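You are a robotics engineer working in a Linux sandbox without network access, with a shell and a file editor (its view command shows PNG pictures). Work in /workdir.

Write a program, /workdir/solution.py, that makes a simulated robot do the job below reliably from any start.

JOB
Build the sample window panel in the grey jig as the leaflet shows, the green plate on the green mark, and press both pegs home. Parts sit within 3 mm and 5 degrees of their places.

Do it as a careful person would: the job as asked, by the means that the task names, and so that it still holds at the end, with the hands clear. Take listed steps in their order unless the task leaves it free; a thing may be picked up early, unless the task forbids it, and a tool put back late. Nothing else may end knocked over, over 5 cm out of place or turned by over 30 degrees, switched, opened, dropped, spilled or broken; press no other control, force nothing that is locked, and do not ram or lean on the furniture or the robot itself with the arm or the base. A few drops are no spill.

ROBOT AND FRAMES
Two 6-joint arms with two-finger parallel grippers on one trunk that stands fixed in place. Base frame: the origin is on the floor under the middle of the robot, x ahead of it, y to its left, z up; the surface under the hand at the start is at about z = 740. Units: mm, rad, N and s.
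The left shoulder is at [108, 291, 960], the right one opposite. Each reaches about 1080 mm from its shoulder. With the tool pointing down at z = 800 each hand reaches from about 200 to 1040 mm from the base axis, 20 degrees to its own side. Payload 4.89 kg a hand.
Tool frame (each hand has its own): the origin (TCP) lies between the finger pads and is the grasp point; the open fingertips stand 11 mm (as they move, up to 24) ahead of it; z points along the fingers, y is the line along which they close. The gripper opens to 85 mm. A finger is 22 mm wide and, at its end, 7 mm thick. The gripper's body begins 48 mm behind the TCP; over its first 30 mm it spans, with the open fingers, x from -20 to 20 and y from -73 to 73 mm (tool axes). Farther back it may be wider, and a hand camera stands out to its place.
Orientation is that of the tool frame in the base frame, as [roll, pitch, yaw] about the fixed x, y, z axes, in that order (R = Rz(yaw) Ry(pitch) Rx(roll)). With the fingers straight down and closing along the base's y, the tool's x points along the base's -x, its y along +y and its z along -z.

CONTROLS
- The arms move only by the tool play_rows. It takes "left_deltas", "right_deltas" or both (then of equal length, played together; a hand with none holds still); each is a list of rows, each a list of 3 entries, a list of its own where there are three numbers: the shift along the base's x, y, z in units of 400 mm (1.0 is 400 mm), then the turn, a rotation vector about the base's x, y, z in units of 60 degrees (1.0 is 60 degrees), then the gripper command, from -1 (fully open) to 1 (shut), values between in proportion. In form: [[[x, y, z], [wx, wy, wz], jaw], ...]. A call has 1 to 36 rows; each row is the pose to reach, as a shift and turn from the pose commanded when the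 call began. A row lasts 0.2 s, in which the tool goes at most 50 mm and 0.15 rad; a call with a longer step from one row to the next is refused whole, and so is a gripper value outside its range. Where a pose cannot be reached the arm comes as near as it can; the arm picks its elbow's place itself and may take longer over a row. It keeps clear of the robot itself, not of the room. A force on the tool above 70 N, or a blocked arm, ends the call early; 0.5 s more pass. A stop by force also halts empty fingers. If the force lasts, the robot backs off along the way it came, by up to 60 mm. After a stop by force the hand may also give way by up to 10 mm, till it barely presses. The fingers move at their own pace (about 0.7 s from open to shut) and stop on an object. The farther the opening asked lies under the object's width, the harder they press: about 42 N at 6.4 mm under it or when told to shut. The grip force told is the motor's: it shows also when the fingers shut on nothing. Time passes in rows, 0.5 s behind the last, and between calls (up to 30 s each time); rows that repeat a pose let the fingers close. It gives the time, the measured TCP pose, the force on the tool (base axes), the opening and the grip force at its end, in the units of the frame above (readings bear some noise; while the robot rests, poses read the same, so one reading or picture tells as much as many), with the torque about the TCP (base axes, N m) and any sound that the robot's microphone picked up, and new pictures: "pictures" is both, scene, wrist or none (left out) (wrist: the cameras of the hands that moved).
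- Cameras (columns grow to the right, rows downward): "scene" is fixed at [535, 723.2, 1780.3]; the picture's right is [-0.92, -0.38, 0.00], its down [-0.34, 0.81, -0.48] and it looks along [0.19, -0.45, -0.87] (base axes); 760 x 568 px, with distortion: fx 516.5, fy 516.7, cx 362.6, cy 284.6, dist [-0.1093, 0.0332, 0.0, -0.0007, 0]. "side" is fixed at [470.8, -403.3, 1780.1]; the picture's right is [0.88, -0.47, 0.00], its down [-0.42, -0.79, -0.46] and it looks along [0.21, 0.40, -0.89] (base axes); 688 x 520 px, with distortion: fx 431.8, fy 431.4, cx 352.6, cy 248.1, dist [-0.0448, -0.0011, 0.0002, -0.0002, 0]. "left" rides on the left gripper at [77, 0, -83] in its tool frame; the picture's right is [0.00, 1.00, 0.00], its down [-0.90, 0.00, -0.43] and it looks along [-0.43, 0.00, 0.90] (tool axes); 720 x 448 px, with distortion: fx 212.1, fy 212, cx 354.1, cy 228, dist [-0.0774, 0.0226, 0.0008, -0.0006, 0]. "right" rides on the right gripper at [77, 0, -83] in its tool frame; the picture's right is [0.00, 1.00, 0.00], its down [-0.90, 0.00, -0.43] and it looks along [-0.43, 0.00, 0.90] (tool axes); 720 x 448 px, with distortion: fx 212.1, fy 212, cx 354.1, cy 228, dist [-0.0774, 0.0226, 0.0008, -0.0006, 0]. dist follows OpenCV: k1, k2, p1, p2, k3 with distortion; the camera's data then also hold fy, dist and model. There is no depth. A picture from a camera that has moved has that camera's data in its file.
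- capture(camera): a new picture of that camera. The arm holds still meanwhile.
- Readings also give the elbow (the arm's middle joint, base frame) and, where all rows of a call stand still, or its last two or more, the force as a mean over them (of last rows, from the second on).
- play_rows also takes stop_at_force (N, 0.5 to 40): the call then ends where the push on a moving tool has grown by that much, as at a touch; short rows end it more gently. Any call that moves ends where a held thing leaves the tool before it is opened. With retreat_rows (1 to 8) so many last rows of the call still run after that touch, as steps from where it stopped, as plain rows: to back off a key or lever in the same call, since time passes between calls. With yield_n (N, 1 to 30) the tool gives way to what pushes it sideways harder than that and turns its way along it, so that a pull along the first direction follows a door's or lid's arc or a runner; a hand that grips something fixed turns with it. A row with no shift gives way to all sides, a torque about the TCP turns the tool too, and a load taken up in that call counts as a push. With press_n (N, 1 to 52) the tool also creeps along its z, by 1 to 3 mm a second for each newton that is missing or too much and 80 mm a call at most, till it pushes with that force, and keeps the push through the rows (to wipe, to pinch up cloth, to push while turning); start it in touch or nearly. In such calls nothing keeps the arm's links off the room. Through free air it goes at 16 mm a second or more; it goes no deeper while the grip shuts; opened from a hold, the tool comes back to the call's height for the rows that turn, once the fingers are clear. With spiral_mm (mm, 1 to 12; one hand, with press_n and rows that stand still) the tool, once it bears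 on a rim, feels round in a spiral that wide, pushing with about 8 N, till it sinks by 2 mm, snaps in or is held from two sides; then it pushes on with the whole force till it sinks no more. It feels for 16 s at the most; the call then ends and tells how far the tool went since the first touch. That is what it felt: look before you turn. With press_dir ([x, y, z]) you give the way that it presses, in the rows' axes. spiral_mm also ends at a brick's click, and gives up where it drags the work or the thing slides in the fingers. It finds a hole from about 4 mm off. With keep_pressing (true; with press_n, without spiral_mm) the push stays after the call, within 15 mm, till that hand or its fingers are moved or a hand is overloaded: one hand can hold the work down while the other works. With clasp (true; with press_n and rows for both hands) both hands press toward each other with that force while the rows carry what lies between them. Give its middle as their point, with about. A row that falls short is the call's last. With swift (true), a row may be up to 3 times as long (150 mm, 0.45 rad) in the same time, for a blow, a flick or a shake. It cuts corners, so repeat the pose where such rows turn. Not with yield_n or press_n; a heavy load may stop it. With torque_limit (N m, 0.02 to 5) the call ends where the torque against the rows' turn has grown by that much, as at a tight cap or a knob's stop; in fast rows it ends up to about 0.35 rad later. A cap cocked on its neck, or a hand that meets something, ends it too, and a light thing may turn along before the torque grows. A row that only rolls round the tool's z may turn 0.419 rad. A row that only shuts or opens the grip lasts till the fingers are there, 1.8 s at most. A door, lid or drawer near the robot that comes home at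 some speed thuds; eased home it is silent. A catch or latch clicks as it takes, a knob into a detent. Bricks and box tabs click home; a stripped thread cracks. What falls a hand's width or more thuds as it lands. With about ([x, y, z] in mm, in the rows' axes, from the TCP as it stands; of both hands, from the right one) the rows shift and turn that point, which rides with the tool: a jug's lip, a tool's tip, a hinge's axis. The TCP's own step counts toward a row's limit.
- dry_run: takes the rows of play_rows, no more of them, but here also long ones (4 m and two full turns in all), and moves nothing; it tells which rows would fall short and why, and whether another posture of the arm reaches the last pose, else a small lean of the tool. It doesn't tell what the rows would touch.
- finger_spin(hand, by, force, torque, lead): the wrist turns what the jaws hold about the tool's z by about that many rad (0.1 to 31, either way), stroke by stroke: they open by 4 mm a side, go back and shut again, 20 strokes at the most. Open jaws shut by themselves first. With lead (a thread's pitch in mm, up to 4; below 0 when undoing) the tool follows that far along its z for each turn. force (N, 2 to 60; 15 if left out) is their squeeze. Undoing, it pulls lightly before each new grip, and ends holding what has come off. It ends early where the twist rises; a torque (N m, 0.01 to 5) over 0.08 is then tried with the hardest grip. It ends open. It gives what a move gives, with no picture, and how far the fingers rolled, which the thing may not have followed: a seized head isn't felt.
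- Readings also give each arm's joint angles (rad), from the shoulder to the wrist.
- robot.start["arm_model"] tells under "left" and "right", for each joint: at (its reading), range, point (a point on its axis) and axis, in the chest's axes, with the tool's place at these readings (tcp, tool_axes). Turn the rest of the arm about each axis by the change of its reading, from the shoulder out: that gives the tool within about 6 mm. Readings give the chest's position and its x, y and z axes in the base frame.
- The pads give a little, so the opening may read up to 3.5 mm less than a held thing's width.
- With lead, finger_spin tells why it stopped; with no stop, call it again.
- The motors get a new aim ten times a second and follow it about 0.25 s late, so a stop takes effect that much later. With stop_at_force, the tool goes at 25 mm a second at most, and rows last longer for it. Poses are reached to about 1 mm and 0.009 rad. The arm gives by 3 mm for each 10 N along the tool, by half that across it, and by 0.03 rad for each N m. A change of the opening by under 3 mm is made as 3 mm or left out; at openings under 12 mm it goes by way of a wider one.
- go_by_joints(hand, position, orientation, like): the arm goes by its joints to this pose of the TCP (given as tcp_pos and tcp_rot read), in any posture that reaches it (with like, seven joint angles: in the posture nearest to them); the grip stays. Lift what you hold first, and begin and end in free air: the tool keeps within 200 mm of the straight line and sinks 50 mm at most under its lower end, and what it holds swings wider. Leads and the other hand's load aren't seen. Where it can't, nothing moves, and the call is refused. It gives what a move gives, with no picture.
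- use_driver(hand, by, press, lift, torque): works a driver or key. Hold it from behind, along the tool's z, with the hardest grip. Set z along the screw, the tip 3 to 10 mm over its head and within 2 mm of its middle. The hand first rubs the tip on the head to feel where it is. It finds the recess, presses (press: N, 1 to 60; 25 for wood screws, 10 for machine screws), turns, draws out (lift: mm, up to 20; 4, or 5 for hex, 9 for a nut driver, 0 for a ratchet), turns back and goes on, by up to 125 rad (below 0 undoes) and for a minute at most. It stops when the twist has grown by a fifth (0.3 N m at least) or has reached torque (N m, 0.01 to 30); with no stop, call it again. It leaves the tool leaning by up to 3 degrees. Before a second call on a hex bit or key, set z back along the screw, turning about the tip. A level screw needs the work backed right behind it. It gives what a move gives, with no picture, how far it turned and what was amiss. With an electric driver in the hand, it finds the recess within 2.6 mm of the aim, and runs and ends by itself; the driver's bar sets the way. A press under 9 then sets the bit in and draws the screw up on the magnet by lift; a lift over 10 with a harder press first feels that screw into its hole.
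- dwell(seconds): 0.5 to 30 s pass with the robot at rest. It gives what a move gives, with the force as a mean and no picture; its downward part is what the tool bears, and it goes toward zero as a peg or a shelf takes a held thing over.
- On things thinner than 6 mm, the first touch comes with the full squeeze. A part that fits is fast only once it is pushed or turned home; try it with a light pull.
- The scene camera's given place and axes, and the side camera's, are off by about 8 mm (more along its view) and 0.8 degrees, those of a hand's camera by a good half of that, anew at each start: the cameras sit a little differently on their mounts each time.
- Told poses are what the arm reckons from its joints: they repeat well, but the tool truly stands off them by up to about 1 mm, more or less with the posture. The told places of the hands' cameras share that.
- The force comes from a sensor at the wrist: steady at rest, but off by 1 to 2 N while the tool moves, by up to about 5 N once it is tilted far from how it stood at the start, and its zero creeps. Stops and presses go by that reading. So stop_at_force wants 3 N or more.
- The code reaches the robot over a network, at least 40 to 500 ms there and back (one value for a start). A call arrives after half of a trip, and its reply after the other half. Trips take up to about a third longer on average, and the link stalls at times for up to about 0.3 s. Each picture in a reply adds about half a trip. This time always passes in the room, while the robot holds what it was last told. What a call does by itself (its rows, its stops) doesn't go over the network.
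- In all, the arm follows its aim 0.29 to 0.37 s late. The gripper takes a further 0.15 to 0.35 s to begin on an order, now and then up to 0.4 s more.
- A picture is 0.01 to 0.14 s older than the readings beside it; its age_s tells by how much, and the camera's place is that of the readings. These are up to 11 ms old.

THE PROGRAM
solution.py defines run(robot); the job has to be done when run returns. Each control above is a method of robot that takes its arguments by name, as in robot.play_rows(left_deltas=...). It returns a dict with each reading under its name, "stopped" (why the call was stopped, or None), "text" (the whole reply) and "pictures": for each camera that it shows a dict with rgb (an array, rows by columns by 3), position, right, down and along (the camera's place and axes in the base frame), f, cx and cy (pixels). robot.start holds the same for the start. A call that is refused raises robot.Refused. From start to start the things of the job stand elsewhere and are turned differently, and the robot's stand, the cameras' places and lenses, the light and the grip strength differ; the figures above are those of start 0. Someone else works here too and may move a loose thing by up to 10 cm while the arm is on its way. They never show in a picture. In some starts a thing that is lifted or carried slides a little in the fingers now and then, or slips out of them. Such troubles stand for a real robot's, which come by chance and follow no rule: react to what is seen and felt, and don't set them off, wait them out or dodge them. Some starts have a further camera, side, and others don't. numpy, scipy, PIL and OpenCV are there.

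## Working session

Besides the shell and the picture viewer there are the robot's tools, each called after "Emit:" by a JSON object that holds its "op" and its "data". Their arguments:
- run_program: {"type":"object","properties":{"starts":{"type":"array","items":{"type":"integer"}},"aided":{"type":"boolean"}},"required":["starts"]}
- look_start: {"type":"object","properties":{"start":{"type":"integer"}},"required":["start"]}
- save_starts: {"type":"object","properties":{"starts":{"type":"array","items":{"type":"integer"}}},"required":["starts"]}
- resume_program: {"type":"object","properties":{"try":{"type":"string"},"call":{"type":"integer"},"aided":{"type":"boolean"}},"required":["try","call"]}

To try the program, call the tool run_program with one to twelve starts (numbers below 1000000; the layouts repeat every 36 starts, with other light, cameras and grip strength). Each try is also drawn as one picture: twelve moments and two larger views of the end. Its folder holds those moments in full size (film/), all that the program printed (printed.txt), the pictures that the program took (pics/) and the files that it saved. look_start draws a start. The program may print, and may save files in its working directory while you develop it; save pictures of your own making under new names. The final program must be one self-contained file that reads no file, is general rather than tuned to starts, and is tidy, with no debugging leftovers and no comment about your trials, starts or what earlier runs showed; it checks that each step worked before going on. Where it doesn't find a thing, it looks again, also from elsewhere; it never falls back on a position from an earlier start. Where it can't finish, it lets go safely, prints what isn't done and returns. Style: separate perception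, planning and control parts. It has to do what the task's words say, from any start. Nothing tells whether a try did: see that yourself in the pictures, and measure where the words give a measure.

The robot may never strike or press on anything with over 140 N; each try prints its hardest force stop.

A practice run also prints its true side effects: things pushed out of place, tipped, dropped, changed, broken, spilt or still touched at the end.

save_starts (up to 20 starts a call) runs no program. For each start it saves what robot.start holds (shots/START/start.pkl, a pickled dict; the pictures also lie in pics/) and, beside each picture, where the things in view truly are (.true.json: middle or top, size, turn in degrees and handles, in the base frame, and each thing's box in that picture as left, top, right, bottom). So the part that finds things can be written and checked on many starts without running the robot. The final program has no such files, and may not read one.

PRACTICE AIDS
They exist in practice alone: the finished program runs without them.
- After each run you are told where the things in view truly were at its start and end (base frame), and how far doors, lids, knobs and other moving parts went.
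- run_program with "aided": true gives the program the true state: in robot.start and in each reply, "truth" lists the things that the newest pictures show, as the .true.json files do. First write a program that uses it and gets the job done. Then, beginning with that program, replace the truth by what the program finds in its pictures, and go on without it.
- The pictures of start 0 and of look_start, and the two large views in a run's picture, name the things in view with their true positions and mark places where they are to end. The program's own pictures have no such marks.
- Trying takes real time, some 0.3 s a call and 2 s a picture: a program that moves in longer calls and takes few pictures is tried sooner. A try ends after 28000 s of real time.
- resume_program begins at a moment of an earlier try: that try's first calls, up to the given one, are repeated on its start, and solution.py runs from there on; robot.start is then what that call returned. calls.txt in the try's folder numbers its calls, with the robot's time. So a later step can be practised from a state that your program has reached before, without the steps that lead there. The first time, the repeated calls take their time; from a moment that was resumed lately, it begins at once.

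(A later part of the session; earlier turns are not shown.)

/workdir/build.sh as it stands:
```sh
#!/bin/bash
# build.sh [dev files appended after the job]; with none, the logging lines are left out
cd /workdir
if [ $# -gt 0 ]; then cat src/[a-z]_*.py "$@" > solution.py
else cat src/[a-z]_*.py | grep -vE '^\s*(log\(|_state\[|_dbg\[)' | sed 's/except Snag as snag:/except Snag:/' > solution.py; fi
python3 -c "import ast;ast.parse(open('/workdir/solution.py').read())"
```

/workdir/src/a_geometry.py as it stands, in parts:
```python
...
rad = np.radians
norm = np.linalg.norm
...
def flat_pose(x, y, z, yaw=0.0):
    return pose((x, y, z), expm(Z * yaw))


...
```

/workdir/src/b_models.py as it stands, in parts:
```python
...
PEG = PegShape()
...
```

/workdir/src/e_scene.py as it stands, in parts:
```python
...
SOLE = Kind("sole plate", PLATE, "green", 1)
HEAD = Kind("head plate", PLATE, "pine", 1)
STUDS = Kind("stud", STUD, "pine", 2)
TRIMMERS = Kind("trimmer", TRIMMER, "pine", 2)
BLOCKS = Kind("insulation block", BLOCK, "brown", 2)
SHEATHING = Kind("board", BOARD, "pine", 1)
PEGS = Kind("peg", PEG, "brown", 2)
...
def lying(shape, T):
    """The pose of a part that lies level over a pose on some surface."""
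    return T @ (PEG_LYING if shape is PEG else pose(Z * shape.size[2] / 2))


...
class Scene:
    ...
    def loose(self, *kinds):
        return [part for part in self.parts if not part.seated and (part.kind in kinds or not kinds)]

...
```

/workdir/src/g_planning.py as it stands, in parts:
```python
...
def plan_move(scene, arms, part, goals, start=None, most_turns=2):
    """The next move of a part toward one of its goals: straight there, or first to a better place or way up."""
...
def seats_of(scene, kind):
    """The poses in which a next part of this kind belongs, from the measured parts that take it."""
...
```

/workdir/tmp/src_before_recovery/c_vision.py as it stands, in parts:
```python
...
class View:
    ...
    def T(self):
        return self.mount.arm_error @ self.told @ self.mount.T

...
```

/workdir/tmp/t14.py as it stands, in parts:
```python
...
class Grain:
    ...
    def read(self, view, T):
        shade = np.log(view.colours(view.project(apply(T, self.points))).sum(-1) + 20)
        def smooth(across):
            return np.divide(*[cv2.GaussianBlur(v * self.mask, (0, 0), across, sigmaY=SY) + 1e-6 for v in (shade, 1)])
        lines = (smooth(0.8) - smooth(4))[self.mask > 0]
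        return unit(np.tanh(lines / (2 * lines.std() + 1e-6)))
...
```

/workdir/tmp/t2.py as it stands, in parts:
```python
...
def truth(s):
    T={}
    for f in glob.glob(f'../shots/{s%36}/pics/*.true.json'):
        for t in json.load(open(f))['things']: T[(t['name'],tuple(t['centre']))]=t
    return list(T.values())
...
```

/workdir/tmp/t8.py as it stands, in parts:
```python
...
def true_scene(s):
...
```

```bash
cd /workdir && cat src/c_vision.py src/d_search.py
```

```text
# ======================================================================================
# Perception: pictures, and fitting the models' edges to them
# ======================================================================================

class Mount:
    """How a camera truly sits relative to the place told for it, how its arm's poses are off, and its colour cast."""

    def __init__(self):
        self.T, self.arm_error = np.eye(4), np.eye(4)
        self.balance = np.ones(3, np.float32)


class View:
    """A hand camera's picture. It knows the tool's pose, and the boxes in the tool frame that block its sight."""

    def __init__(self, picture, mount, told_tool, blinkers):
        self.image = cv2.GaussianBlur(np.asarray(picture["rgb"], np.float32), (0, 0), 0.6)
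        u, _, vt = np.linalg.svd(np.array([picture["right"], picture["down"], picture["along"]], float).T)
        self.told = pose(picture["position"], u @ vt)
        self.focal = np.array([picture["f"], picture.get("fy", picture["f"])], float)
        self.centre = np.array([picture["cx"], picture["cy"]], float)
        self.dist = np.array(picture.get("dist", np.zeros(5)), float)
        self.mount, self.told_tool, self.blinkers = mount, told_tool, blinkers

    @property
    def T(self):
        return self.mount.arm_error @ self.told @ self.mount.T

    @property
    def eye(self):
        return self.T[:3, 3]

    def lens(self, local):
        """Pixels of points given in the camera's frame; far off the picture for those behind it."""
        depth = np.maximum(local[..., 2], 1e-3)
        x, y = np.clip(local[..., 0] / depth, -4, 4), np.clip(local[..., 1] / depth, -4, 4)
        k1, k2, p1, p2, k3 = self.dist
        r2 = x * x + y * y
        gain = 1 + r2 * (k1 + r2 * (k2 + r2 * k3))
        bent = np.stack([x * gain + 2 * p1 * x * y + p2 * (r2 + 2 * x * x),
                         y * gain + 2 * p2 * x * y + p1 * (r2 + 2 * y * y)], -1)
        return bent * self.focal + self.centre

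    def project(self, points):
        return self.lens(apply(inv(self.T), points))

    def sights(self, pixels):
        """The directions in which these pixels look."""
        matrix = np.array([[self.focal[0], 0, self.centre[0]], [0, self.focal[1], self.centre[1]], [0, 0, 1]])
        flat = cv2.undistortPoints(pixels.reshape(-1, 1, 2).astype(float), matrix, self.dist).reshape(pixels.shape)
        return flat @ self.T[:3, :2].T + self.T[:3, 2]

    def colours(self, pixels, interpolation=cv2.INTER_LINEAR):
        """Colours at a two-dimensional array of pixels."""
        return cv2.remap(self.image, pixels.astype(np.float32), None, interpolation, borderMode=cv2.BORDER_REPLICATE)

    def clear_of_gripper(self):
        """A mask of the pixels that show the room."""
        mask = np.zeros(self.image.shape[:2], np.uint8)
        mask[3:-3, 3:-3] = 1
        steps = grid(*[np.linspace(0, 1, 3)] * 3)
        for low, high in self.blinkers + np.array([[-1.0], [1.0]]):
            pixels = self.project(apply(self.mount.arm_error @ self.told_tool, low + steps * (high - low)))
            cv2.fillConvexPoly(mask, cv2.convexHull(np.clip(pixels, -9e3, 9e3).astype(np.int32)), 0)
        return cv2.erode(mask, np.ones((5, 5), np.uint8))

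    def shows(self, pixels):
        """Which pixels lie in the picture and are not covered by the gripper."""
        if getattr(self, "_mask_for", None) is not self.mount.T:
            self._mask, self._mask_for = self.clear_of_gripper(), self.mount.T
        return self._mask[self.cells(pixels)] > 0

    def cells(self, pixels):
        """The rows and columns nearest to pixels."""
        return tuple(np.clip(np.rint(pixels[..., 1 - i]), 0, self.image.shape[i] - 1).astype(int) for i in (0, 1))


def visible_edges(body, view, others=(), tags=None):
    """The edge samples of a body, in its own frame, that this view should show."""
    eye = apply(inv(body.T), view.eye)
    points, tangents, names = body.shape.edges_from(eye)
    world = apply(body.T, points)
    keep = view.shows(view.project(world))
    if tags:
        keep &= np.isin(names, tags)
    lifted = points + unit(eye - points) * 2.0
    keep &= ~sight_blocked(body.shape.opaque, eye, lifted)
    for other in others:
        if other is not body and norm(other.T[:3, 3] - body.T[:3, 3]) < 600:
            local = inv(other.T)
            margin = np.array([[-2.0, -2.0, 0.5], [2.0, 2.0, 0.5]]) * (other.shape is not JIG)
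            boxes = other.shape.boxes[other.shape is JIG:] + margin
            keep &= ~sight_blocked(boxes, apply(local, view.eye), apply(local, world))
    return points[keep], tangents[keep], names[keep]


def edge_profiles(view, points, tangents, reach):
    """Pixels and picture normals of edge samples, and the colour contrast along those normals."""
    pixels = view.project(points)
    along = unit(view.project(points + tangents * 0.5) - pixels)
    normals = along[:, ::-1] * [1, -1]
    offsets = np.arange(-reach - 1.5, reach + 1.6, 0.5)
    lines = pixels[:, None] + normals[:, None] * offsets[:, None]
    colours = sum(view.colours(lines + along[:, None] * s, cv2.INTER_CUBIC) for s in (-1, 0, 1)) / 3
    contrast = norm(colours[:, 4:] - colours[:, :-4], axis=2) * view.shows(lines[:, 2:-2])
    return pixels, normals, offsets[2:-2], contrast


def match_edges(body, view, reach, others=(), tags=None):
    """Finds each visible edge sample in the picture, within reach pixels of where it is expected."""
    points, tangents, names = visible_edges(body, view, others, tags)
    if not len(points):
        return None
    pixels, normals, offsets, contrast = edge_profiles(view, apply(body.T, points),
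                                                       tangents @ body.T[:3, :3].T, reach)
    before, middle, after = contrast[:, :-2], contrast[:, 1:-1], contrast[:, 2:]
    peaks = (middle > before) & (middle >= after) & (before > 0) & (after > 0)
    liking = np.sqrt(middle) * peaks * np.exp(-0.5 * (offsets[1:-1] / reach) ** 2)
    best = (np.arange(len(points)), liking.argmax(1))
    a, b, c = before[best], middle[best], after[best]
    offset = offsets[1:-1][best[1]] + 0.25 * (a - c) / np.minimum(a - 2 * b + c, -1e-6)
    weight = np.clip((b - 8) / 32, 0, 1) * peaks[best]
    return dict(view=view, points=points, tangents=tangents, tags=names, normals=normals, weight=weight,
                pixels=pixels + normals * np.where(weight > 0, offset, 0)[:, None])


def edge_errors(body, match):
    """Pixel errors of matched edges, with their slopes by the body's pose and the camera's mount."""
    view = match["view"]
    world = apply(body.T, match["points"])
    local = apply(inv(view.T), world)
    pixels = view.lens(local)
    errors = ((pixels - match["pixels"]) * match["normals"]).sum(1)
    slope = np.stack([((view.lens(local + axis * 0.01) - pixels) * match["normals"]).sum(1) * 100
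                      for axis in np.eye(3)], 1)
    in_base = slope @ view.T[:3, :3].T
    return errors, np.c_[in_base, np.cross(world - body.T[:3, 3], in_base), -slope, -np.cross(local, slope)]


def fit_pose(body, views, doubt, reaches=(6, 3, 2), others=(), tags=None, mount=None):
    """Moves the body till its edges lie on those in the views, and tells what share of them do.

    doubt holds how far its present pose may be off, as three shifts and three turns in level axes along it.
    Other bodies may hide it. A mount that is given is adjusted along with the pose.
    """
    prior = body.T
    mount_doubt = [5, 5, 10, 0.01, 0.01, 0.01] if mount else np.full(6, 1e-9)
    axes = np.eye(12)
    axes[:3, :3] = axes[3:6, 3:6] = expm(Z * yaw_of(prior))
    stiffness = axes @ np.diag(1 / np.r_[doubt, mount_doubt] ** 2) @ axes.T
    share = 0.0
    for reach in reaches:
        matches = list(filter(None, (match_edges(body, view, reach, others, tags) for view in views)))
        if sum(len(match["points"]) for match in matches) < 10:
            return 0.0
        weights = np.concatenate([match["weight"] for match in matches])
        for scale in (reach / 2, reach / 3, reach / 4, reach / 4):
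            errors, slopes = map(np.concatenate, zip(*(edge_errors(body, match) for match in matches)))
            trust = weights / (1 + (errors / scale) ** 2) ** 2
            drift = np.r_[difference(body.T, prior), difference(mount.T, np.eye(4)) if mount else np.zeros(6)]
            step = -np.linalg.solve(slopes.T @ (slopes * trust[:, None]) + stiffness,
                                    slopes.T @ (errors * trust) + stiffness @ drift)
            body.T = nudged(body.T, step[:6])
            if mount:
                mount.T = mount.T @ pose(step[6:9], expm(step[9:]))
        share = float(np.mean((np.abs(errors) < 1.0) & (weights > 0.15)))
    return share


class EdgeMap:
    """How near each pixel of a view lies to an edge, for each of eight directions. Rates many poses at once."""

    def __init__(self, view, tolerance):
        across, down = (cv2.Sobel(view.image, cv2.CV_32F, *order) / 4 for order in ((1, 0), (0, 1)))
        xx, xy, yy = (across * across).sum(2), (across * down).sum(2), (down * down).sum(2)
        angle = np.arctan2(2 * xy, xx - yy) / 2
        strength = np.sqrt((xx + yy + np.hypot(xx - yy, 2 * xy)) / 2)
        slopes = [(strength * part(angle)).astype(np.int16) for part in (np.cos, np.sin)]
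        self.view, self.nearness = view, np.zeros((8, *angle.shape), np.float32)
        for least in (14, 40):
            edges = cv2.Canny(*slopes, least * 0.7, least, L2gradient=True) > 0
            for k in range(8):
                alike = edges & (np.abs(wrap(2 * angle - k * np.pi / 4)) < 0.7)
                distance = cv2.distanceTransform((~alike).astype(np.uint8), cv2.DIST_L2, 3)
                self.nearness[k] += np.clip(1 - distance / tolerance, 0, 1) / 2

    def at(self, points, tangents):
        """How well the picture bears out edges given in the camera's frame; NaN where it cannot show them."""
        pixels = self.view.lens(points)
        along = self.view.lens(points + tangents) - pixels
        direction = np.rint(np.arctan2(along[..., 0], -along[..., 1]) * 8 / np.pi).astype(int) % 8
        return np.where(self.view.shows(pixels), self.nearness[(direction, *self.view.cells(pixels))], np.nan)

    def support(self, samples, poses):
        """The same for the edge samples of a shape at each of many poses."""
        points, tangents, face, other_face = samples.transpose(1, 0, 2)
        in_camera = inv(self.view.T) @ poses
        turns, places = in_camera[:, :3, :3], in_camera[:, None, :3, 3]
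        sight = -places @ turns - points
        facing = np.maximum((sight * face).sum(2), (sight * other_face).sum(2)) > 0
        turns = turns.transpose(0, 2, 1)
        return np.where(facing, self.at(points @ turns + places, tangents @ turns), np.nan)


def mean_support(support, doubt):
    """The mean of each row. Rows with few entries count for less."""
    return np.nansum(support, -1) / (np.isfinite(support).sum(-1) + doubt)


def best_apart(poses, scores, shape, count, apart):
    """The best-scoring poses of a shape whose corners lie at least that far apart."""
    corners = grid(*shape.hull[0].T) @ poses[:, :3, :3].transpose(0, 2, 1) + poses[:, None, :3, 3]
    scores, chosen = scores.copy(), []
    while len(chosen) < count and scores.max() > -np.inf:
        chosen.append(poses[scores.argmax()])
        scores[norm(corners - corners[scores.argmax()], axis=2).max(1) < apart] = -np.inf
    return chosen


def slipped(T, pads, step):
    """A pose after a slip between the pads: a shift and a turn in their frame. Takes a stack of slips too."""
    return pads @ pose(step[..., :3], expm(step[..., 3:])) @ inv(pads) @ T


def slip_between(T, reference, pads):
    return difference(inv(pads) @ T @ inv(reference) @ pads, np.eye(4))


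class HoldWatch:
    """The top face of a part as it was when gripped. Its outline and its grain show how it moves between the pads."""

    SIDEWAYS = np.array([0, 1, 0, 0, 0, 1])  # those parts of a slip which the pictures tell better than the grasp does
    GRAIN_STEPS = np.diag([0, 0.2, 0.5, 0, 0.008, 0])[[1, 2, 4]]

    def __init__(self, part, view, pads):
        self.shape = part.shape
        seen = self.by_outline(view, part.T)[1]
        T = slipped(part.T, pads, slip_between(seen, part.T, pads) * self.SIDEWAYS)
        self.outline_error = inv(seen) @ T
        middle = apply(inv(T), pads[:3, 3])
        xs, ys = middle[0] + np.arange(-110, 110, 1.0), middle[1] + np.arange(-17, 17, 0.4)
        self.points = np.stack(np.broadcast_arrays(xs[:, None], ys, part.shape.size[2] / 2), -1)
        on_face = box_distance(part.shape.boxes, self.points.reshape(-1, 3) - Z * 3) < -2.5
        mask = on_face.reshape(len(xs), -1) & view.shows(view.project(apply(T, self.points)))
        self.mask = cv2.erode(mask.astype(np.float32), np.ones((3, 3)))
        self.pattern = self.grain(view, T)
        self.slopes = np.stack([(self.grain(view, slipped(T, pads, step)) - self.grain(view, slipped(T, pads, -step))) / 2
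                                for step in self.GRAIN_STEPS], 1)

    def grain(self, view, T):
        """The lengthwise lines on the face if the part is at T. Shadows are broader, and so are left out."""
        shade = np.log(view.colours(view.project(apply(T, self.points))).sum(-1) + 20)

        def smooth(across):
            return np.divide(*[cv2.GaussianBlur(v * self.mask, (0, 0), across, sigmaY=3) + 1e-6 for v in (shade, 1)])

        lines = (smooth(0.8) - smooth(4))[self.mask > 0]
        return unit(np.tanh(lines / (2 * lines.std() + 1e-6)))

    def by_grain(self, view, T, pads):
        """How like the first grain the view is at the best pose near T, and that pose."""
        for _ in range(12):
            T = slipped(T, pads, np.linalg.lstsq(self.slopes, self.pattern - self.grain(view, T))[0] @ self.GRAIN_STEPS)
        return self.grain(view, T) @ self.pattern, T

    def by_outline(self, view, T):
        """The share of the outline that the view shows at the best pose near T, and that pose."""
        trial = Body(self.shape, T)
        return fit_pose(trial, [view], [3, 2, 2, 0.003, 0.03, 0.01], (8, 5, 3, 2, 2), tags=("top", "hole")), trial.T

    def follow(self, view, T, pads):
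        """The pose of the part that was last known at T, or None. A slip counts only if outline and grain both show it."""
        poses = slipped(T, pads, grid(np.arange(-21, 22, 1.5), [0], np.arange(-12, 17, 4), [0], np.arange(-0.64, 0.65, 0.04), [0]))
        support = EdgeMap(view, 5).support(self.shape.samples[np.isin(self.shape.tags, ("top", "hole"))], poses)
        scores = mean_support(support, 10)
        trials = []
        for guess in [T @ inv(self.outline_error)] + best_apart(poses, scores, self.shape, 5, 4):
            share, outlined = self.by_outline(view, guess)
            outlined = outlined @ self.outline_error
            likeness, grained = self.by_grain(view, outlined, pads)
            merit = share + max(likeness, 0.5) + 0.15 * (not trials)
            trials.append((merit, outlined, grained if likeness > 0.75 else outlined))
        merit, *witnesses = max(trials, key=lambda trial: trial[0])
        by_outline, by_grain = (slip_between(seen, T, pads) * [1, 1, 1, 0, 1, 1] for seen in witnesses)
        _state["merit"] = [round(float(t[0]), 2) for t in trials], by_outline, by_grain
        if merit < 1.15:
            return None
        agreed = np.median([by_outline, by_grain, np.zeros(6)], axis=0)
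        sure = (np.abs(agreed[[0, 2, 4]]) > [1.5, 1.3, 0.011]).any()
        return slipped(T, pads, (by_outline + 2 * by_grain) / 3 * (1 if sure else self.SIDEWAYS))

# ======================================================================================
# Perception: searching the bench
# ======================================================================================

JIG_GREY = np.array([0.945, 1.0, 1.055])


def colours_at(view, points):
    """Balanced colours that a view shows at a two-dimensional array of points; NaN where it shows none."""
    pixels = view.project(points)
    colours = view.colours(pixels) * view.mount.balance
    colours[~view.shows(pixels) | (unit(view.eye - points)[..., 2] < 0.5)] = np.nan
    return colours


def patch(body, x, y, z, count=7):
    """A grid of points on a body."""
    return apply(body.T, grid(np.linspace(*x, count), np.linspace(*y, count), [z]))[None]


def median_colour(views, points):
    colours = np.concatenate([colours_at(view, points).reshape(-1, 3) for view in views])
    colours = colours[np.isfinite(colours[:, 0])]
    return np.median(colours, axis=0) if len(colours) else np.zeros(3)


def balance_colours(mount, views, jig):
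    grey = median_colour(views, patch(jig, (-90, 90), (-110, 110), 0))
    mount.balance = (mount.balance * JIG_GREY * grey.mean() / grey).astype(np.float32)


def hues(colours):
    """How warm and how green colours are."""
    red, green, blue = np.moveaxis(colours, -1, 0)
    total = red + green + blue + 10
    return (red - blue) / total, (green - red) / total


def material_of(colour):
    warm, green = hues(colour)
    if green > 0.025:
        return "green" if warm > 0.02 else "paint"
    if warm > 0.15 and green < -0.07:
        return "brown"
    return "pine" if warm > 0.015 else "other"


def woodiness(colours):
    """Brightness, dimmed where the colour is too cool for wood or cork."""
    return colours.max(-1) * np.clip((hues(colours)[0] + 0.02) / 0.04, 0.3, 1)


def greenness(colours):
    return 600 * np.clip(hues(colours)[1], 0, 0.3)


def brownness(colours):
    return 600 * np.clip(hues(colours)[0] - 0.04, 0, 0.3)


def in_brown(view):
    """The view with only its brownness left, in which the shaded side of a peg stands out from a dark table."""
    tinted = copy.copy(view)
    tinted.image = np.repeat(brownness(view.image * view.mount.balance)[..., None] / 2, 3, axis=2)
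    return tinted


class PlaneMap:
    """What all views agree on in a level plane: each cell holds the lowest value that any of them shows."""

    def __init__(self, views, z, area, feature, known=(), cell=2.5):
        self.corner, self.cell, self.z = np.array([area[0][0], area[1][0]]), cell, z
        xs, ys = np.arange(*area[0], cell), np.arange(*area[1], cell)
        points = np.stack(np.broadcast_arrays(xs[:, None], ys[None, :], z), -1)
        cells, values = points.reshape(-1, 3), np.full(points[..., 0].size, np.nan, np.float32)
        taller = [body for body in known if body.T[2, 3] > z + 10]
        for view in views:
            seen = feature(colours_at(view, points)).ravel()
            for body in taller:
                shown, local = np.flatnonzero(seen < np.nan_to_num(values, nan=np.inf)), inv(body.T)
                seen[shown[sight_blocked(body.shape.boxes, apply(local, view.eye), apply(local, cells[shown]))]] = np.nan
            values = np.fmin(values, seen)
        for body in known:
            values[box_distance(body.shape.boxes, apply(inv(body.T), cells)) < 3] = 0
        self.values = values.reshape(points.shape[:2])

    def search(self, inside, outside, spacing, most, turn_step=rad(3)):
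        """Poses at which all inside strips are high and all outside strips low, best first.

        Strips are (x range, y range) in the frame of the thing sought, which may be turned by half a turn.
        """
        strips = [grid(*[np.linspace(*span, int(np.clip(np.ptp(span) / 8, 2, 8))) for span in strip])
                  for strip in inside + outside]
        starts, sizes = np.cumsum([0] + [len(s) for s in strips[:-1]]), np.array([len(s) for s in strips])
        samples = np.concatenate(strips)
        border = int(norm(samples, axis=1).max() / self.cell) + 2
        seen = np.pad(np.isfinite(self.values), border).astype(np.float32)
        values = np.pad(np.nan_to_num(self.values), border).astype(np.float32)
        solid = norm(samples[:starts[len(inside)]], axis=1).min() < 30
        likely = cv2.blur(values, (5, 5)) > 45 if solid else np.pad(np.ones(self.values.shape, bool), border)
        rows, columns = np.nonzero(likely & (seen > 0))
        if not solid:
            rows, columns = (v[(rows % 2 == 0) & (columns % 2 == 0)] for v in (rows, columns))
        centres = rows * values.shape[1] + columns
        best, best_yaw = np.zeros(len(centres)), np.zeros(len(centres))
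        for yaw in np.arange(0, np.pi, turn_step):
            offsets = np.rint(samples @ expm(Z * yaw)[:2, :2].T / self.cell).astype(int) @ [values.shape[1], 1]
            cells = centres[:, None] + offsets
            counts = np.add.reduceat(seen.ravel()[cells], starts, axis=1)
            means = np.add.reduceat(values.ravel()[cells], starts, axis=1) / np.maximum(counts, 1)
            high, low = means[:, :len(inside)], means[:, len(inside):]
            score = 0.7 * (high.min(1) - low.max(1)) + 0.3 * (high.mean(1) - low.mean(1))
            score = score / (high.mean(1) + 40) * ((counts / sizes).min(1) > 0.3)
            best, best_yaw = np.maximum(best, score), np.where(score > best, yaw, best_yaw)
        places = (np.c_[rows, columns] - border) * self.cell + self.corner
        found = []
        while len(found) < most and len(best) and best.max() > 0.08:
            i = best.argmax()
            found.append(flat_pose(*places[i], self.z, best_yaw[i]))
            best[norm(places - places[i], axis=1) < spacing] = 0
        return found

    def rectangles(self, length, width, most):
        """Poses of bright rectangles of this size."""
        x, y = length / 2, width / 2
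        cuts = np.linspace(-x + 5, x - 5, 5)
        inside = [((a, b), (-y + 9, y - 9)) for a, b in zip(cuts, cuts[1:])]
        inside += [((-x + 5, x - 5), (s * (y - 6), s * (y - 4))) for s in (-1, 1)]
        inside += [((s * (x - 8), s * (x - 4)), (-y + 6, y - 6)) for s in (-1, 1)]
        outside = [((-x, x), (s * (y + 4), s * (y + 8))) for s in (-1, 1)]
        outside += [((s * (x + 4), s * (x + 9)), (-y + 4, y - 4)) for s in (-1, 1)]
        return self.search(inside, outside, 30, most)

    def boards(self, most):
        inside = [((s * 70, s * 172), (-92, 92)) for s in (-1, 1)] + [((-60, 60), (s * 68, s * 93)) for s in (-1, 1)]
        outside = [((-170, 170), (s * 106, s * 112)) for s in (-1, 1)]
        outside += [((s * 186, s * 192), (-90, 90)) for s in (-1, 1)] + [((-48, 48), (-54, 54))]
        return self.search(inside, outside, 40, most)

    def pegs(self, most):
        inside = [((x - 5, x + 5), (-2.5, 2.5)) for x in (-11, 0, 11)]
        outside = [((-20, 20), (s * 15, s * 19)) for s in (-1, 1)] + [((s * 26, s * 30), (-8, 8)) for s in (-1, 1)]
        return self.search(inside, outside, 20, most, rad(10))


def straight_edges(view):
    """The directions in which a view sees the two ends of each of its long straight edges."""
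    found = cv2.createLineSegmentDetector().detect(np.clip(view.image.mean(2), 0, 255).astype(np.uint8))[0]
    ends = np.zeros((1, 2, 2)) if found is None else found.reshape(-1, 2, 2)
    sights = view.sights(ends)
    return sights[(norm(ends[:, 0] - ends[:, 1], axis=1) > 30) & view.shows(ends).all(1) & (sights[..., 2] < 0).all(1)]


def lines_in_space(maps, heights, centre, radius):
    """Straight edges near a place that several views agree on, as their two ends, the most telling first."""
    pairs, shares, lines = grid(heights, heights)[..., None], np.linspace(0.08, 0.92, 6)[:, None], []
    for own in maps:
        for sights in straight_edges(own.view):
            ends = own.view.eye + sights * (pairs - own.view.eye[2]) / sights[:, 2:]
            ends = ends[(norm(ends[..., :2] - centre[:2], axis=2) < radius).all(1)]
            if len(ends):
                spans = ends[:, 1:] - ends[:, :1]
                support = mean_support(np.concatenate(
                    [other.at(apply(inv(other.view.T), ends[:, :1] + shares * spans), unit(spans) @ other.view.T[:3, :3])
                     for other in maps if other is not own], axis=1), 5)
                best = support.argmax()
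                lines.append((support[best] ** 3 * np.sqrt(norm(spans[best])), ends[best]))
    return [ends for _, ends in sorted(lines, key=lambda line: -line[0])]


def poses_along(shape, ends):
    """Poses of a shape that put one of its lengthwise edges on a line. None of them is upside down."""
    length, along = norm(ends[1] - ends[0]), unit(ends[1] - ends[0])
    spare = max(shape.size[0] - length, 0) / 2 + 4
    slides, rolls, ways = grid(np.arange(-spare, spare + 1, 5.0), rad(np.arange(0, 360, 5)), [-1, 1]).T
    line = pose(ends.mean(0), expm(turn_between(X, along)))
    corners = np.c_[slides, ways * shape.size[1] / 2, np.full(len(ways), shape.size[2] / 2)]
    poses = line @ pose(rotation=expm(X * rolls[:, None])) @ pose(corners)
    return np.where(poses[:, 2:3, 2:3] < 0, poses @ END_OVER_END, poses)


def find_ring(shape, centre, view, doubt):
    """The middle of a level ring that is expected near a point, or None. doubt is sideways and in height."""
    trials = []
    for start in grid([0, -0.8, 0.8], [0, -0.8, 0.8], [0]) * doubt[0]:
        ring = Body(shape, pose(centre + start))
        share = fit_pose(ring, [view], [doubt[0], *doubt, 1e-3, 1e-3, 1e-3], (6, 4, 3, 2))
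        trials.append((share - norm(start) / 100, ring.T[:3, 3]))
    share, found = max(trials, key=lambda trial: trial[0])
    return found if share > 0.65 else None


def find_jig(views, floor_z):
    """The jig as these views show it, or None."""
    plane = PlaneMap(views, floor_z, ((300, 1150), (-500, 700)), greenness)
    best, best_share = None, 0.45
    for mark in plane.rectangles(200, 37, 3):
        for yaw in (0, np.pi):
            jig = Body(JIG, mark @ flat_pose(0, 0, 0, yaw) @ pose((0, -PLATE_AT, 0)))
            share = fit_pose(jig, views, [20, 20, 20, 0.02, 0.02, 0.1], (12, 8, 5, 3, 2))
            if share > best_share and len(visible_edges(jig, views[-1])[0]) > 150:
                best, best_share = jig, share
    return best


def calibrate(mount, views, jig):
    """Fits a hand camera's mount and the jig's pose to views of the jig from several sides."""
    share = fit_pose(jig, views, [10, 10, 10, 1e-4, 1e-4, 0.05], (14, 10, 6, 4, 2, 2), mount=mount)
    balance_colours(mount, views, jig)
    return share
```

```bash
cd /workdir && cat tmp/t20.py tmp/t8.py tmp/devlog.py tmp/drops.py tmp/sum.sh; nproc
```

```text
__name__='x'; exec(open('ov.py').read())
class A: pass
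def arms_of(start):
    S=pickle.load(open(f'../shots/{int(start)%36}/start.pkl','rb')); arms=[]
    for side in('left','right'):
        a=A(); a.side=side; a.kinematics=Kinematics(S['arm_model'][side],np.array(S['chest position'])); a.held=None; a.opening=85; a.aim=tool_pose(np.array([420,540,1050])*a.kinematics.mirror); arms.append(a)
    return arms
def gdesc(m):
    G=m.grasp.tool; z=G[:3,2]; y=G[:3,1]; tip=G[:3,3]+z*finger_tip(m.grasp.width)
    return '%s%s c%.1f'%(m.arm.side[0].upper(),'' if m.final else '*',m.grasp.cost)+' (s%.0f p%.0f r%.0f d%.0f)'%(tip[0],np.degrees(np.arcsin(z[0])),np.degrees(np.arcsin(y[2])),m.part.shape.size[2]/2-tip[2])
def scene_at(run,start,call): return scene_of([l for l in run_looks(run,start) if l['call']>=call][0])
__name__='x'; exec(open('t2.py').read())
KN={'sole plate':SOLE,'head plate':HEAD,'wall stud':STUDS,'window trimmer':TRIMMERS,'insulation block':BLOCKS,'sheathing board':SHEATHING}
class A: pass
RNG=np.random.default_rng(0)
def true_scene(s):
    S=pickle.load(open(f'../shots/{s}/start.pkl','rb')); arms=[]
    for side in('left','right'):
        a=A(); a.side=side; a.kinematics=Kinematics(S["arm_model"][side],np.array(S["chest position"])); arms.append(a)
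    sc=Scene(Body(JIG,flat_pose(*jig_true(s))))
    for t in truth(s):
        if t['name'] in KN:
            k=KN[t['name']]; c=list(t['centre']); c[2]=740+k.shape.size[2]/2+(32 if k is SHEATHING else 0)
            sc.parts.append(Part(k,flat_pose(*c,rad(t['yaw']+90*(k is BLOCKS)))))
        if 'peg' in t['name']: sc.parts.append(Part(PEGS,lying(PEG,flat_pose(*t['centre'][:2],740,RNG.uniform(0,6.28)))))
    sc.parts.append(Part(PEG_STAND,sc.jig.T@flat_pose(175,425,-4,np.pi/2)))
    return sc,arms
def gdesc(m):
    G=m.grasp.tool; z=G[:3,2]; y=G[:3,1]
    tip=G[:3,3]+z*finger_tip(m.grasp.width)
    return '%s%s c%.1f'%(m.arm.side[0].upper(),'' if m.final else '*',m.grasp.cost)+(' (s%.0f p%.0f r%.0f d%.0f)'%(tip[0],np.degrees(np.arcsin(z[0])),np.degrees(np.arcsin(y[2])),m.part.shape.size[2]/2-tip[2]) if m.grasp.cost>0 else '')
if 'planonly' in sys.argv:
  for s in range(36):
    sc,arms=true_scene(s); out=[]; t=time.time()
    for kinds in((SOLE,HEAD),(STUDS,),(TRIMMERS,),(BLOCKS,),(SHEATHING,),(PEGS,)):
        while any(sc.loose(k) for k in kinds):
            ms=[plan_move(sc,arms,p,seats_of(sc,k)) for k in kinds for p in sc.loose(k)]
            if not any(ms): out.append('FAIL '+kinds[0].name); p=[p for k in kinds for p in sc.loose(k)][0]; p.T=seats_of(sc,p.kind)[0]; p.seat=p.T; continue
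            m=min((m for m in ms if m),key=lambda m:m.cost)
            if m.grasp.cost>0 or not m.final: out.append(m.part.kind.name[:4]+' '+gdesc(m))
            m.part.T=m.goal; m.part.seat=m.goal if m.final else None
    print(s,'%.0fs'%(time.time()-t),' | '.join(out))


# ---- development only ----
import time as _time, pickle as _pickle
np.set_printoptions(precision=1, suppress=True, linewidth=170)
_state = {"calls": 0, "job": None}
def log(*a):
    with open("log.txt", "a") as f: print("[%d]" % _state["calls"], *a, file=f)
def show(T): return np.r_[T[:3, 3], np.degrees(Rotation.from_matrix(T[:3, :3]).as_euler('xyz'))].round(2).tolist()
def tool_error(arm, tool=None):
    if arm.held is None: return "off %s" % difference(arm.tool, tool)[:3]
    if tool is None: tool = _state["seat"] @ inv(arm.hold)
    if arm.held.shape is PEG: return "off %s" % difference(arm.tool, tool)[:3]
    d = difference(arm.tool @ arm.hold, tool @ arm.hold); R = (tool @ arm.hold)[:3, :3]
    return "off(part axes) %s mrad %s" % (d[:3] @ R, d[3:] @ R * 1000)
def gdesc(m):
    G = m.grasp.tool; z = G[:3, 2]; y = G[:3, 1]; tip = G[:3, 3] + z * finger_tip(m.grasp.width)
    return '%s%s c%.1f (s%.0f p%.0f r%.0f d%.0f)' % (m.arm.side[0].upper(), '' if m.final else '*', m.grasp.cost, tip[0], np.degrees(np.arcsin(z[0])), np.degrees(np.arcsin(y[2])), m.part.shape.size[2] / 2 - tip[2])
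_call = Link.call
def _logged_call(self, name, **k):
    _state["calls"] += 1
    r = _call(self, name, **k)
    if r.get("stopped") and "stop_at_force" not in k: log("STOP", r["stopped"])
    return r
Link.call = _logged_call
_fit = fit_pose
def fit_pose(body, views, *a, **k):
    T0 = body.T; s = _fit(body, views, *a, **k); _state.setdefault("shares", []).append(round(s, 2)); return s
def _wrap(name):
    f = getattr(Scene, name)
    if isinstance(Scene.__dict__[name], staticmethod): f0 = f; f = lambda self, *a, **k: f0(*a, **k)
    def g(self, *a, **k):
        body = a[0] if isinstance(a[0], Body) else self.jig
        T0 = body.T; _state["shares"] = []; r = f(self, *a, **k); d = difference(body.T, T0); R = T0[:3, :3]
        if name != "refit" or len(a) < 3: log("   ", name, getattr(getattr(body, "kind", None), "name", ""), r, _state["shares"], d[:3] @ R, d[3:] @ R * 1000)
        return r
    setattr(Scene, name, g)
for _n in ("refit", "refit_seated"): _wrap(_n)
_follow = HoldWatch.follow
def _logged_follow(self, *a):
    r = _follow(self, *a); f = lambda v: (v * [1, 1, 1, 1e3, 1e3, 1e3])[[0, 1, 2, 4]]; m = _state["merit"]
    log("      watch", m[0][0], max(m[0]), f(m[1]), f(m[2]), "NONE" if r is None else "CHANGED" if abs(slip_between(r, a[1], a[2])[4]) > 1e-5 else ""); return r
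HoldWatch.follow = _logged_follow
_survey = Job.survey
def _logged_survey(self):
    _survey(self)
    log("right error", show(inv(self.scene.jig.T) @ self.right.mount.arm_error @ self.scene.jig.T), "mounts", show(self.left.mount.T), show(self.right.mount.T))
    log("jig", show(self.scene.jig.T), [(p.kind.name[:4], np.rint(p.centre[:2]).tolist(), round(np.degrees(yaw_of(p.T)))) for p in self.scene.parts])
Job.survey = _logged_survey
_look = Arm.look
def _logged_look(self):
    v = _look(self); job = _state["job"]
    if job is not None and job.scene is not None:
        _state.setdefault("looks", []).append(dict(call=_state["calls"], side=self.side, told=v.told, mount=(self.mount.T, self.mount.arm_error, self.mount.balance), opening=self.opening, jig=job.scene.jig.T, parts=[(p.kind.name, p.T, p.seated, p is self.held) for p in job.scene.parts]))
        _pickle.dump(_state["looks"], open("looks.pkl", "wb"))
    return v
Arm.look = _logged_look
_init = Skills.__init__
def _logged_init(self, robot):
    _init(self, robot); _state["job"] = self
Skills.__init__ = _logged_init

_run = run
def run(robot):
    import traceback
    try: _run(robot)
    except Exception as e: log(traceback.format_exc()); print("CRASH", repr(e)[:80])
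_dbg = []
def flat(T): return expm(Z * yaw_of(T))


# ---- drop harness ----
_DROP = dict(rng=None, when=None, count={}, chance=_CHANCE)
_pick = Skills.pick
def _harness_pick(self, move):
    if _DROP["rng"] is None: _DROP["rng"] = np.random.default_rng(int(np.asarray(self.link.robot.start["pictures"]["scene"]["rgb"]).sum()) + _SEED)
    rng, kind = _DROP["rng"], move.part.kind
    key = (kind.name, len(self.scene.seated(kind))); _DROP["when"] = None
    if key not in _DROP["count"]:
        _DROP["count"][key] = 1
        if rng.random() < _DROP["chance"].get(kind.name[:4], 0): _DROP["when"] = int(rng.choice([0, 1, 2], p=[0.2, 0.65, 0.15]))
    _DROP["calls"] = 0
    _pick(self, move)
Skills.pick = _harness_pick
_arm_follow = Arm.follow
def _harness_follow(self, poses):
    if self.held and _DROP["when"] is not None:
        _DROP["calls"] += 1
        if _DROP["calls"] > _DROP["when"]:
            _DROP["when"] = None; k = int(_DROP["rng"].integers(1 if len(poses) > 1 else 0, len(poses)))
            if k > 30: self.play(poses[:k - 6]); poses = poses[k - 6:]; k = 6
            poses = (poses + [poses[-1]] * 3)[:k + 3]; jaw = float(np.clip(1 - 2 * (self.opening + 9) / 85, -1, 1))
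            rows = [[(s[:3] / 400).tolist(), (s[3:] / rad(60)).tolist(), 1.0 if i < k else jaw] for i, s in enumerate(difference(T, self.aim) for T in poses)]
            self.link.call("play_rows", **{f"{self.side}_deltas": rows}); self.aim = self.tool
            lost, self.held = self.held, None; lost.T = self.tool @ self.hold; self.jaw = jaw
            log("HARNESS DROP", _DROP["calls"], k, show(lost.T))
            raise Dropped(f"the {lost.kind.name} has been dropped")
    _arm_follow(self, poses)
Arm.follow = _harness_follow
#!/bin/bash
# sum.sh RUN START... : short summary of logs
r=$1; shift
for s in "$@"; do echo "== $s"; grep -E "\] move|TROUBLE|SNAG|STOP|CHANGED|NONE|Error|peg height|fallen|found|HARNESS" /workdir/runs/${r}_start$s/log.txt | grep -vE "refit board|move .* [LR] c0.0|has been dropped" | sed 's/off(part axes)//; s/  */ /g; s/time_s.*//; s/\(\.[0-9]\)[0-9]/\1/g; s/,//g' | cut -c1-125; done
2
```

```bash
cd /workdir && ./build.sh tmp/devlog.py && cd tmp && cat t2.py | head -40 && cat > t21.py <<'EOF'
__name__='x'; exec(open('t8.py').read())
def built(s):
    sc,arms=true_scene(s)
    for kinds in((SOLE,HEAD),(STUDS,),(TRIMMERS,),(BLOCKS,),(SHEATHING,)):
        for k in kinds:
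            for p in sc.loose(k): p.T=p.seat=seats_of(sc,k)[0]
    return sc,arms
if 'list' in sys.argv:
  for s in range(36):
    sc,arms=built(s)
    print(s,np.rint(sc.jig.T[:2,3]),[(np.rint(t['centre'][:2]).tolist(),t.get('yaw'),int(norm(np.array(t['centre'][:2])-arms[0].kinematics.base[:2]))) for t in truth(s) if 'peg' in t['name']])
EOF
python3 t21.py list
```

```text
exec(open('dev.py').read())
import re
def truth(s):
    T={}
    for f in glob.glob(f'../shots/{s%36}/pics/*.true.json'):
        for t in json.load(open(f))['things']: T[(t['name'],tuple(t['centre']))]=t
    return list(T.values())
def jig_true(s):
    b=[t for t in truth(s) if t['name']=='sheathing board'][0]['centre']; return np.array([b[0]-45,b[1]+330,758.])
STARTS=[1,2,3,4,6,7,11,17,18,19,28,33]
def load_survey(s):
    out={}
    for side in('left','right'):
        M=Mount(); out[side]=[loadview(f,M) for f in sorted(glob.glob(f'../runs/007_start{s}/pics/*_{side}.png')) if '/000_' not in f]
    return out
def calibrated(s):
    V=load_survey(s); J={}
    for side in V:
        vs=V[side][:5] if side=='left' else V[side][:4]
        jig=Body(JIG,flat_pose(*jig_true(s)))
        sh=fit_pose(jig,vs,[8,8,2,.003,.003,.05],(14,10,6,4,2,2),mount=vs[0].mount); J[side]=jig
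        jig.share=sh
    return V,J
if __name__=='__main__':
  ims=[]
  for s in STARTS:
    V,J=calibrated(s)
    for side in V: print(s,side,'%.2f'%J[side].share,show(J[side].T)-np.r_[jig_true(s),0,0,0],show(V[side][0].mount.T))
    if s in(1,7,18):
        j=jig_true(s); xs=np.arange(j[0]+480,j[0]-350,-2.5); ys=np.arange(j[1]+720,j[1]-720,-2.5)
        P=np.stack(np.broadcast_arrays(xs[:,None],ys[None,:],803.),-1); S=[]
        for v in V['left']+V['right']:
            uv=v.project(P); c=v.colours(uv); ok=v.shows(uv)&(unit(v.eye-P)[...,2]>0.55); c[~ok]=np.nan; S.append(c)
        S=np.array(S)
        ims+=[np.nan_to_num(np.nanmean(S,0)),np.nan_to_num(np.nanmin(S,0)),np.isfinite(S[...,0]).sum(0)*30.]
  montage(ims,3,'a.png')
0 [730. 160.] [([812.0, 697.0], 45.0, 801), ([864.0, 680.0], -168.0, 845)]
1 [630. 110.] [([889.0, 606.0], 46.0, 849), ([618.0, 676.0], 35.0, 613)]
2 [730.  60.] [([665.0, 575.0], 38.0, 624), ([772.0, 619.0], -163.0, 739)]
3 [680. -40.] [([840.0, 493.0], 53.0, 783), ([874.0, 219.0], -152.0, 838)]
4 [680.  60.] [([548.0, 508.0], -24.0, 495), ([928.0, 340.0], 131.0, 871)]
5 [680. 110.] [([758.0, 655.0], 118.0, 736), ([746.0, 506.0], 46.0, 691)]
6 [630.  10.] [([942.0, 370.0], -173.0, 883), ([838.0, 516.0], 95.0, 783)]
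7 [680.  10.] [([683.0, 320.0], -29.0, 630), ([888.0, 283.0], 164.0, 839)]
8 [630.  60.] [([740.0, 541.0], 78.0, 690), ([855.0, 348.0], 117.0, 798)]
9 [680. -40.] [([893.0, 269.0], 17.0, 846), ([821.0, 360.0], 110.0, 763)]
10 [730. 160.] [([956.0, 416.0], 5.0, 895), ([886.0, 668.0], -122.0, 862)]
11 [730.  10.] [([923.0, 579.0], 16.0, 877), ([766.0, 437.0], 70.0, 706)]
12 [680.  60.] [([976.0, 466.0], 80.0, 917), ([813.0, 596.0], -139.0, 773)]
13 [630. -40.] [([958.0, 369.0], -35.0, 899), ([937.0, 437.0], -78.0, 877)]
14 [680. 160.] [([727.0, 711.0], -2.0, 727), ([890.0, 712.0], 86.0, 879)]
15 [730.  60.] [([705.0, 376.0], 145.0, 646), ([874.0, 616.0], -50.0, 837)]
16 [630.  10.] [([777.0, 520.0], -128.0, 724), ([926.0, 407.0], 69.0, 866)]
17 [630.  60.] [([958.0, 448.0], -19.0, 898), ([670.0, 597.0], 126.0, 635)]
18 [780. 110.] [([936.0, 370.0], 27.0, 877), ([872.0, 357.0], 87.0, 814)]
19 [680. 160.] [([1044.0, 444.0], 101.0, 984), ([879.0, 713.0], 125.0, 869)]
20 [680. 110.] [([988.0, 455.0], -38.0, 928), ([788.0, 573.0], -49.0, 743)]
21 [730.  10.] [([962.0, 156.0], 129.0, 939), ([938.0, 555.0], 98.0, 888)]
22 [730. 160.] [([918.0, 648.0], 21.0, 888), ([1088.0, 535.0], -141.0, 1034)]
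23 [680. 160.] [([566.0, 723.0], 93.0, 589), ([893.0, 441.0], -7.0, 833)]
24 [680. 110.] [([784.0, 507.0], 57.0, 729), ([710.0, 648.0], -85.0, 688)]
25 [730. 110.] [([767.0, 512.0], -6.0, 712), ([1028.0, 478.0], 103.0, 969)]
26 [630. 160.] [([705.0, 547.0], 101.0, 657), ([875.0, 652.0], -41.0, 847)]
27 [630. 110.] [([766.0, 655.0], 146.0, 744), ([904.0, 601.0], 137.0, 863)]
28 [730.  60.] [([1090.0, 370.0], 57.0, 1031), ([747.0, 577.0], -108.0, 704)]
29 [730. 110.] [([952.0, 368.0], 27.0, 893), ([967.0, 618.0], 20.0, 928)]
30 [680.  10.] [([682.0, 554.0], 111.0, 636), ([953.0, 419.0], 151.0, 893)]
31 [680.  60.] [([836.0, 590.0], 1.0, 794), ([954.0, 483.0], -58.0, 896)]
32 [680. 160.] [([995.0, 438.0], 114.0, 935), ([952.0, 546.0], 24.0, 900)]
33 [780. -40.] [([849.0, 497.0], 85.0, 792), ([959.0, 284.0], 105.0, 909)]
34 [730.  60.] [([1028.0, 365.0], -105.0, 969), ([1064.0, 540.0], 115.0, 1011)]
35 [730.  60.] [([963.0, 558.0], -19.0, 913), ([701.0, 647.0], 87.0, 679)]
```

```bash
cd /workdir && grep -h "\] jig" runs/022_start*/log.txt | sed 's/(.stud.*(.peg /(peg /' | cut -c1-200 | head -20; cd tmp; cat >> t21.py <<'EOF'
if 'plan' in sys.argv:
  for s in range(36):
    out=[]
    for flip in (0,np.pi):
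      sc,arms=built(s); t0=time.time()
      for p,t in zip(sc.loose(PEGS),[t for t in truth(s) if 'peg' in t['name']]): p.T=lying(PEG,flat_pose(*t['centre'][:2],740,rad(t['yaw'])+flip))
      n=0
      while sc.loose(PEGS) and n<8:
        n+=1
        ms=[plan_move(sc,arms,p,seats_of(sc,PEGS)) for p in sc.loose(PEGS)]
        if not any(ms): out.append('FAIL'); break
        m=min((m for m in ms if m),key=lambda m:m.cost)
        out.append('%s%s%.1f'%(m.arm.side[0].upper(),'' if m.final else '*',m.grasp.cost))
        m.part.T=m.goal; m.part.seat=m.goal if m.final else None
      out.append('(%.0fs) |'%(time.time()-t0))
    print(s,' '.join(out),flush=True)
EOF
timeout 570 python3 t21.py plan
```

```text
[34] jig [629.72, 109.15, 756.95, -0.0, -0.0, -0.12] [('boar', [674.0, -221.0], 0), (peg ', [805.0, 534.0], 90)]
[34] jig [729.33, 161.07, 758.24, 0.0, 0.0, 0.08] [('boar', [775.0, -169.0], 0), (peg ', [904.0, 586.0], 90)]
[34] jig [730.1, 10.0, 757.2, -0.0, -0.0, -0.12] [('boar', [775.0, -320.0], 0), (peg ', [906.0, 435.0], 90)]
[34] jig [629.88, -40.58, 757.97, -0.0, 0.0, -0.07] [('boar', [674.0, -371.0], 0), (peg ', [805.0, 385.0], 90)]
[34] jig [678.91, 161.16, 758.41, 0.0, 0.0, 0.08] [('boar', [725.0, -168.0], 0), (peg ', [853.0, 586.0], 90)]
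[34] jig [728.91, 59.23, 757.89, -0.0, 0.0, -0.01] [('boar', [774.0, -271.0], 0), (peg ', [904.0, 485.0], 90)]
[34] jig [629.27, 9.51, 758.38, -0.0, 0.0, -0.08] [('boar', [674.0, -320.0], 0), (peg ', [804.0, 434.0], 90)]
[34] jig [628.74, 60.07, 758.13, -0.0, 0.0, -0.04] [('boar', [674.0, -270.0], 0), (peg ', [804.0, 485.0], 90)]
[34] jig [731.19, 59.72, 758.28, -0.0, -0.0, 0.03] [('boar', [776.0, -270.0], 0), (peg ', [906.0, 485.0], 90)]
[34] jig [629.61, 11.32, 757.66, 0.0, 0.0, -0.06] [('boar', [674.0, -319.0], 0), (peg ', [804.0, 436.0], 90)]
[34] jig [679.36, 7.83, 758.3, -0.0, 0.0, -0.07] [('boar', [725.0, -322.0], 0), (peg ', [855.0, 433.0], 90)]
[34] jig [680.3, -39.36, 757.61, 0.0, 0.0, -0.15] [('boar', [725.0, -370.0], 0), (peg ', [855.0, 385.0], 90)]
0 L0.0 L*0.0 R1.5 (1s) | L0.0 L*0.0 R1.5 (1s) |
1 L0.0 L0.1 (0s) | L0.1 L*0.0 R2.9 (1s) |
2 L0.0 L2.9 (0s) | L0.0 L0.1 (0s) |
3 L0.0 L*0.0 R1.5 (1s) | L1.5 L2.8 (1s) |
4 L2.8 L*0.1 R0.0 (1s) | L0.0 L0.1 (1s) |
5 L0.0 L0.1 (0s) | L0.0 L0.0 (0s) |
6 L4.0 L*0.1 R1.5 (1s) | L0.0 L0.0 (1s) |
7 L0.0 L*0.0 R0.0 (1s) | L0.0 L0.0 (1s) |
8 L0.0 L*0.1 R0.0 (1s) | L0.0 L0.1 (0s) |
9 L0.0 L*6.1 R0.0 (2s) | L*0.0 L1.5 L*6.0 R0.0 (2s) |
10 L0.0 L*0.0 L2.9 (1s) | L*2.0 R0.0 L*1.1 L1.5 (2s) |
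11 L0.0 L0.0 (0s) | L0.0 L*0.1 R1.5 (1s) |
12 L0.1 L2.8 (1s) | L0.0 L*1.0 L0.0 (1s) |
13 L0.0 L0.0 (0s) | L4.0 L*1.0 R0.0 (1s) |
14 L0.0 L0.1 (0s) | L1.4 L*0.0 L0.0 (1s) |
15 L0.0 L0.0 (1s) | L0.0 L2.8 (0s) |
16 L0.0 L0.0 (0s) | L1.0 L*0.0 R2.9 (1s) |
17 L0.0 L0.1 (0s) | L0.0 L*1.0 R0.0 (1s) |
18 L2.9 L*0.0 L0.0 (1s) | L0.0 L*0.0 R1.5 (1s) |
19 L4.0 L*8.3 L0.0 (1s) | L0.0 L*8.4 R0.0 (1s) |
20 L0.0 L0.1 (0s) | L1.4 L*1.0 R0.0 (1s) |
21 L0.0 FAIL (1s) | L0.0 L1.4 (0s) |
22 L*6.8 L1.5 FAIL (1s) | L0.0 L*0.1 L1.5 (1s) |
23 L0.0 L0.0 (0s) | L0.0 L*0.0 R1.5 (1s) |
24 L0.0 L0.0 (0s) | L0.0 L1.0 (0s) |
25 L0.0 L*4.1 R0.0 (1s) | L1.4 L*4.0 L0.0 (1s) |
26 L0.0 L0.0 (0s) | L0.0 L*0.0 R0.0 (1s) |
27 L0.0 L*0.0 R0.0 (1s) | L0.0 L0.0 (0s) |
28 L0.0 L*4.9 L0.0 (1s) | L0.0 L*4.9 R1.5 (1s) |
29 L0.0 L1.5 (1s) | L*1.1 L1.5 L*2.0 R1.5 (2s) |
30 L0.0 L*0.0 R0.0 (1s) | L0.0 L0.0 (0s) |
31 L0.0 L0.0 (1s) | L*0.0 L0.0 L*0.0 R1.5 (2s) |
32 L0.0 L*2.1 R0.0 (1s) | L0.0 L*1.1 R1.5 (1s) |
33 L0.0 L*1.0 R0.0 (1s) | L0.0 L1.1 (0s) |
34 L*4.0 L0.0 L*4.9 R0.0 (2s) | L*4.0 L0.0 L*4.9 L0.0 (2s) |
35 L0.0 L0.0 (1s) | L0.0 L*1.0 R0.0 (1s) |
```

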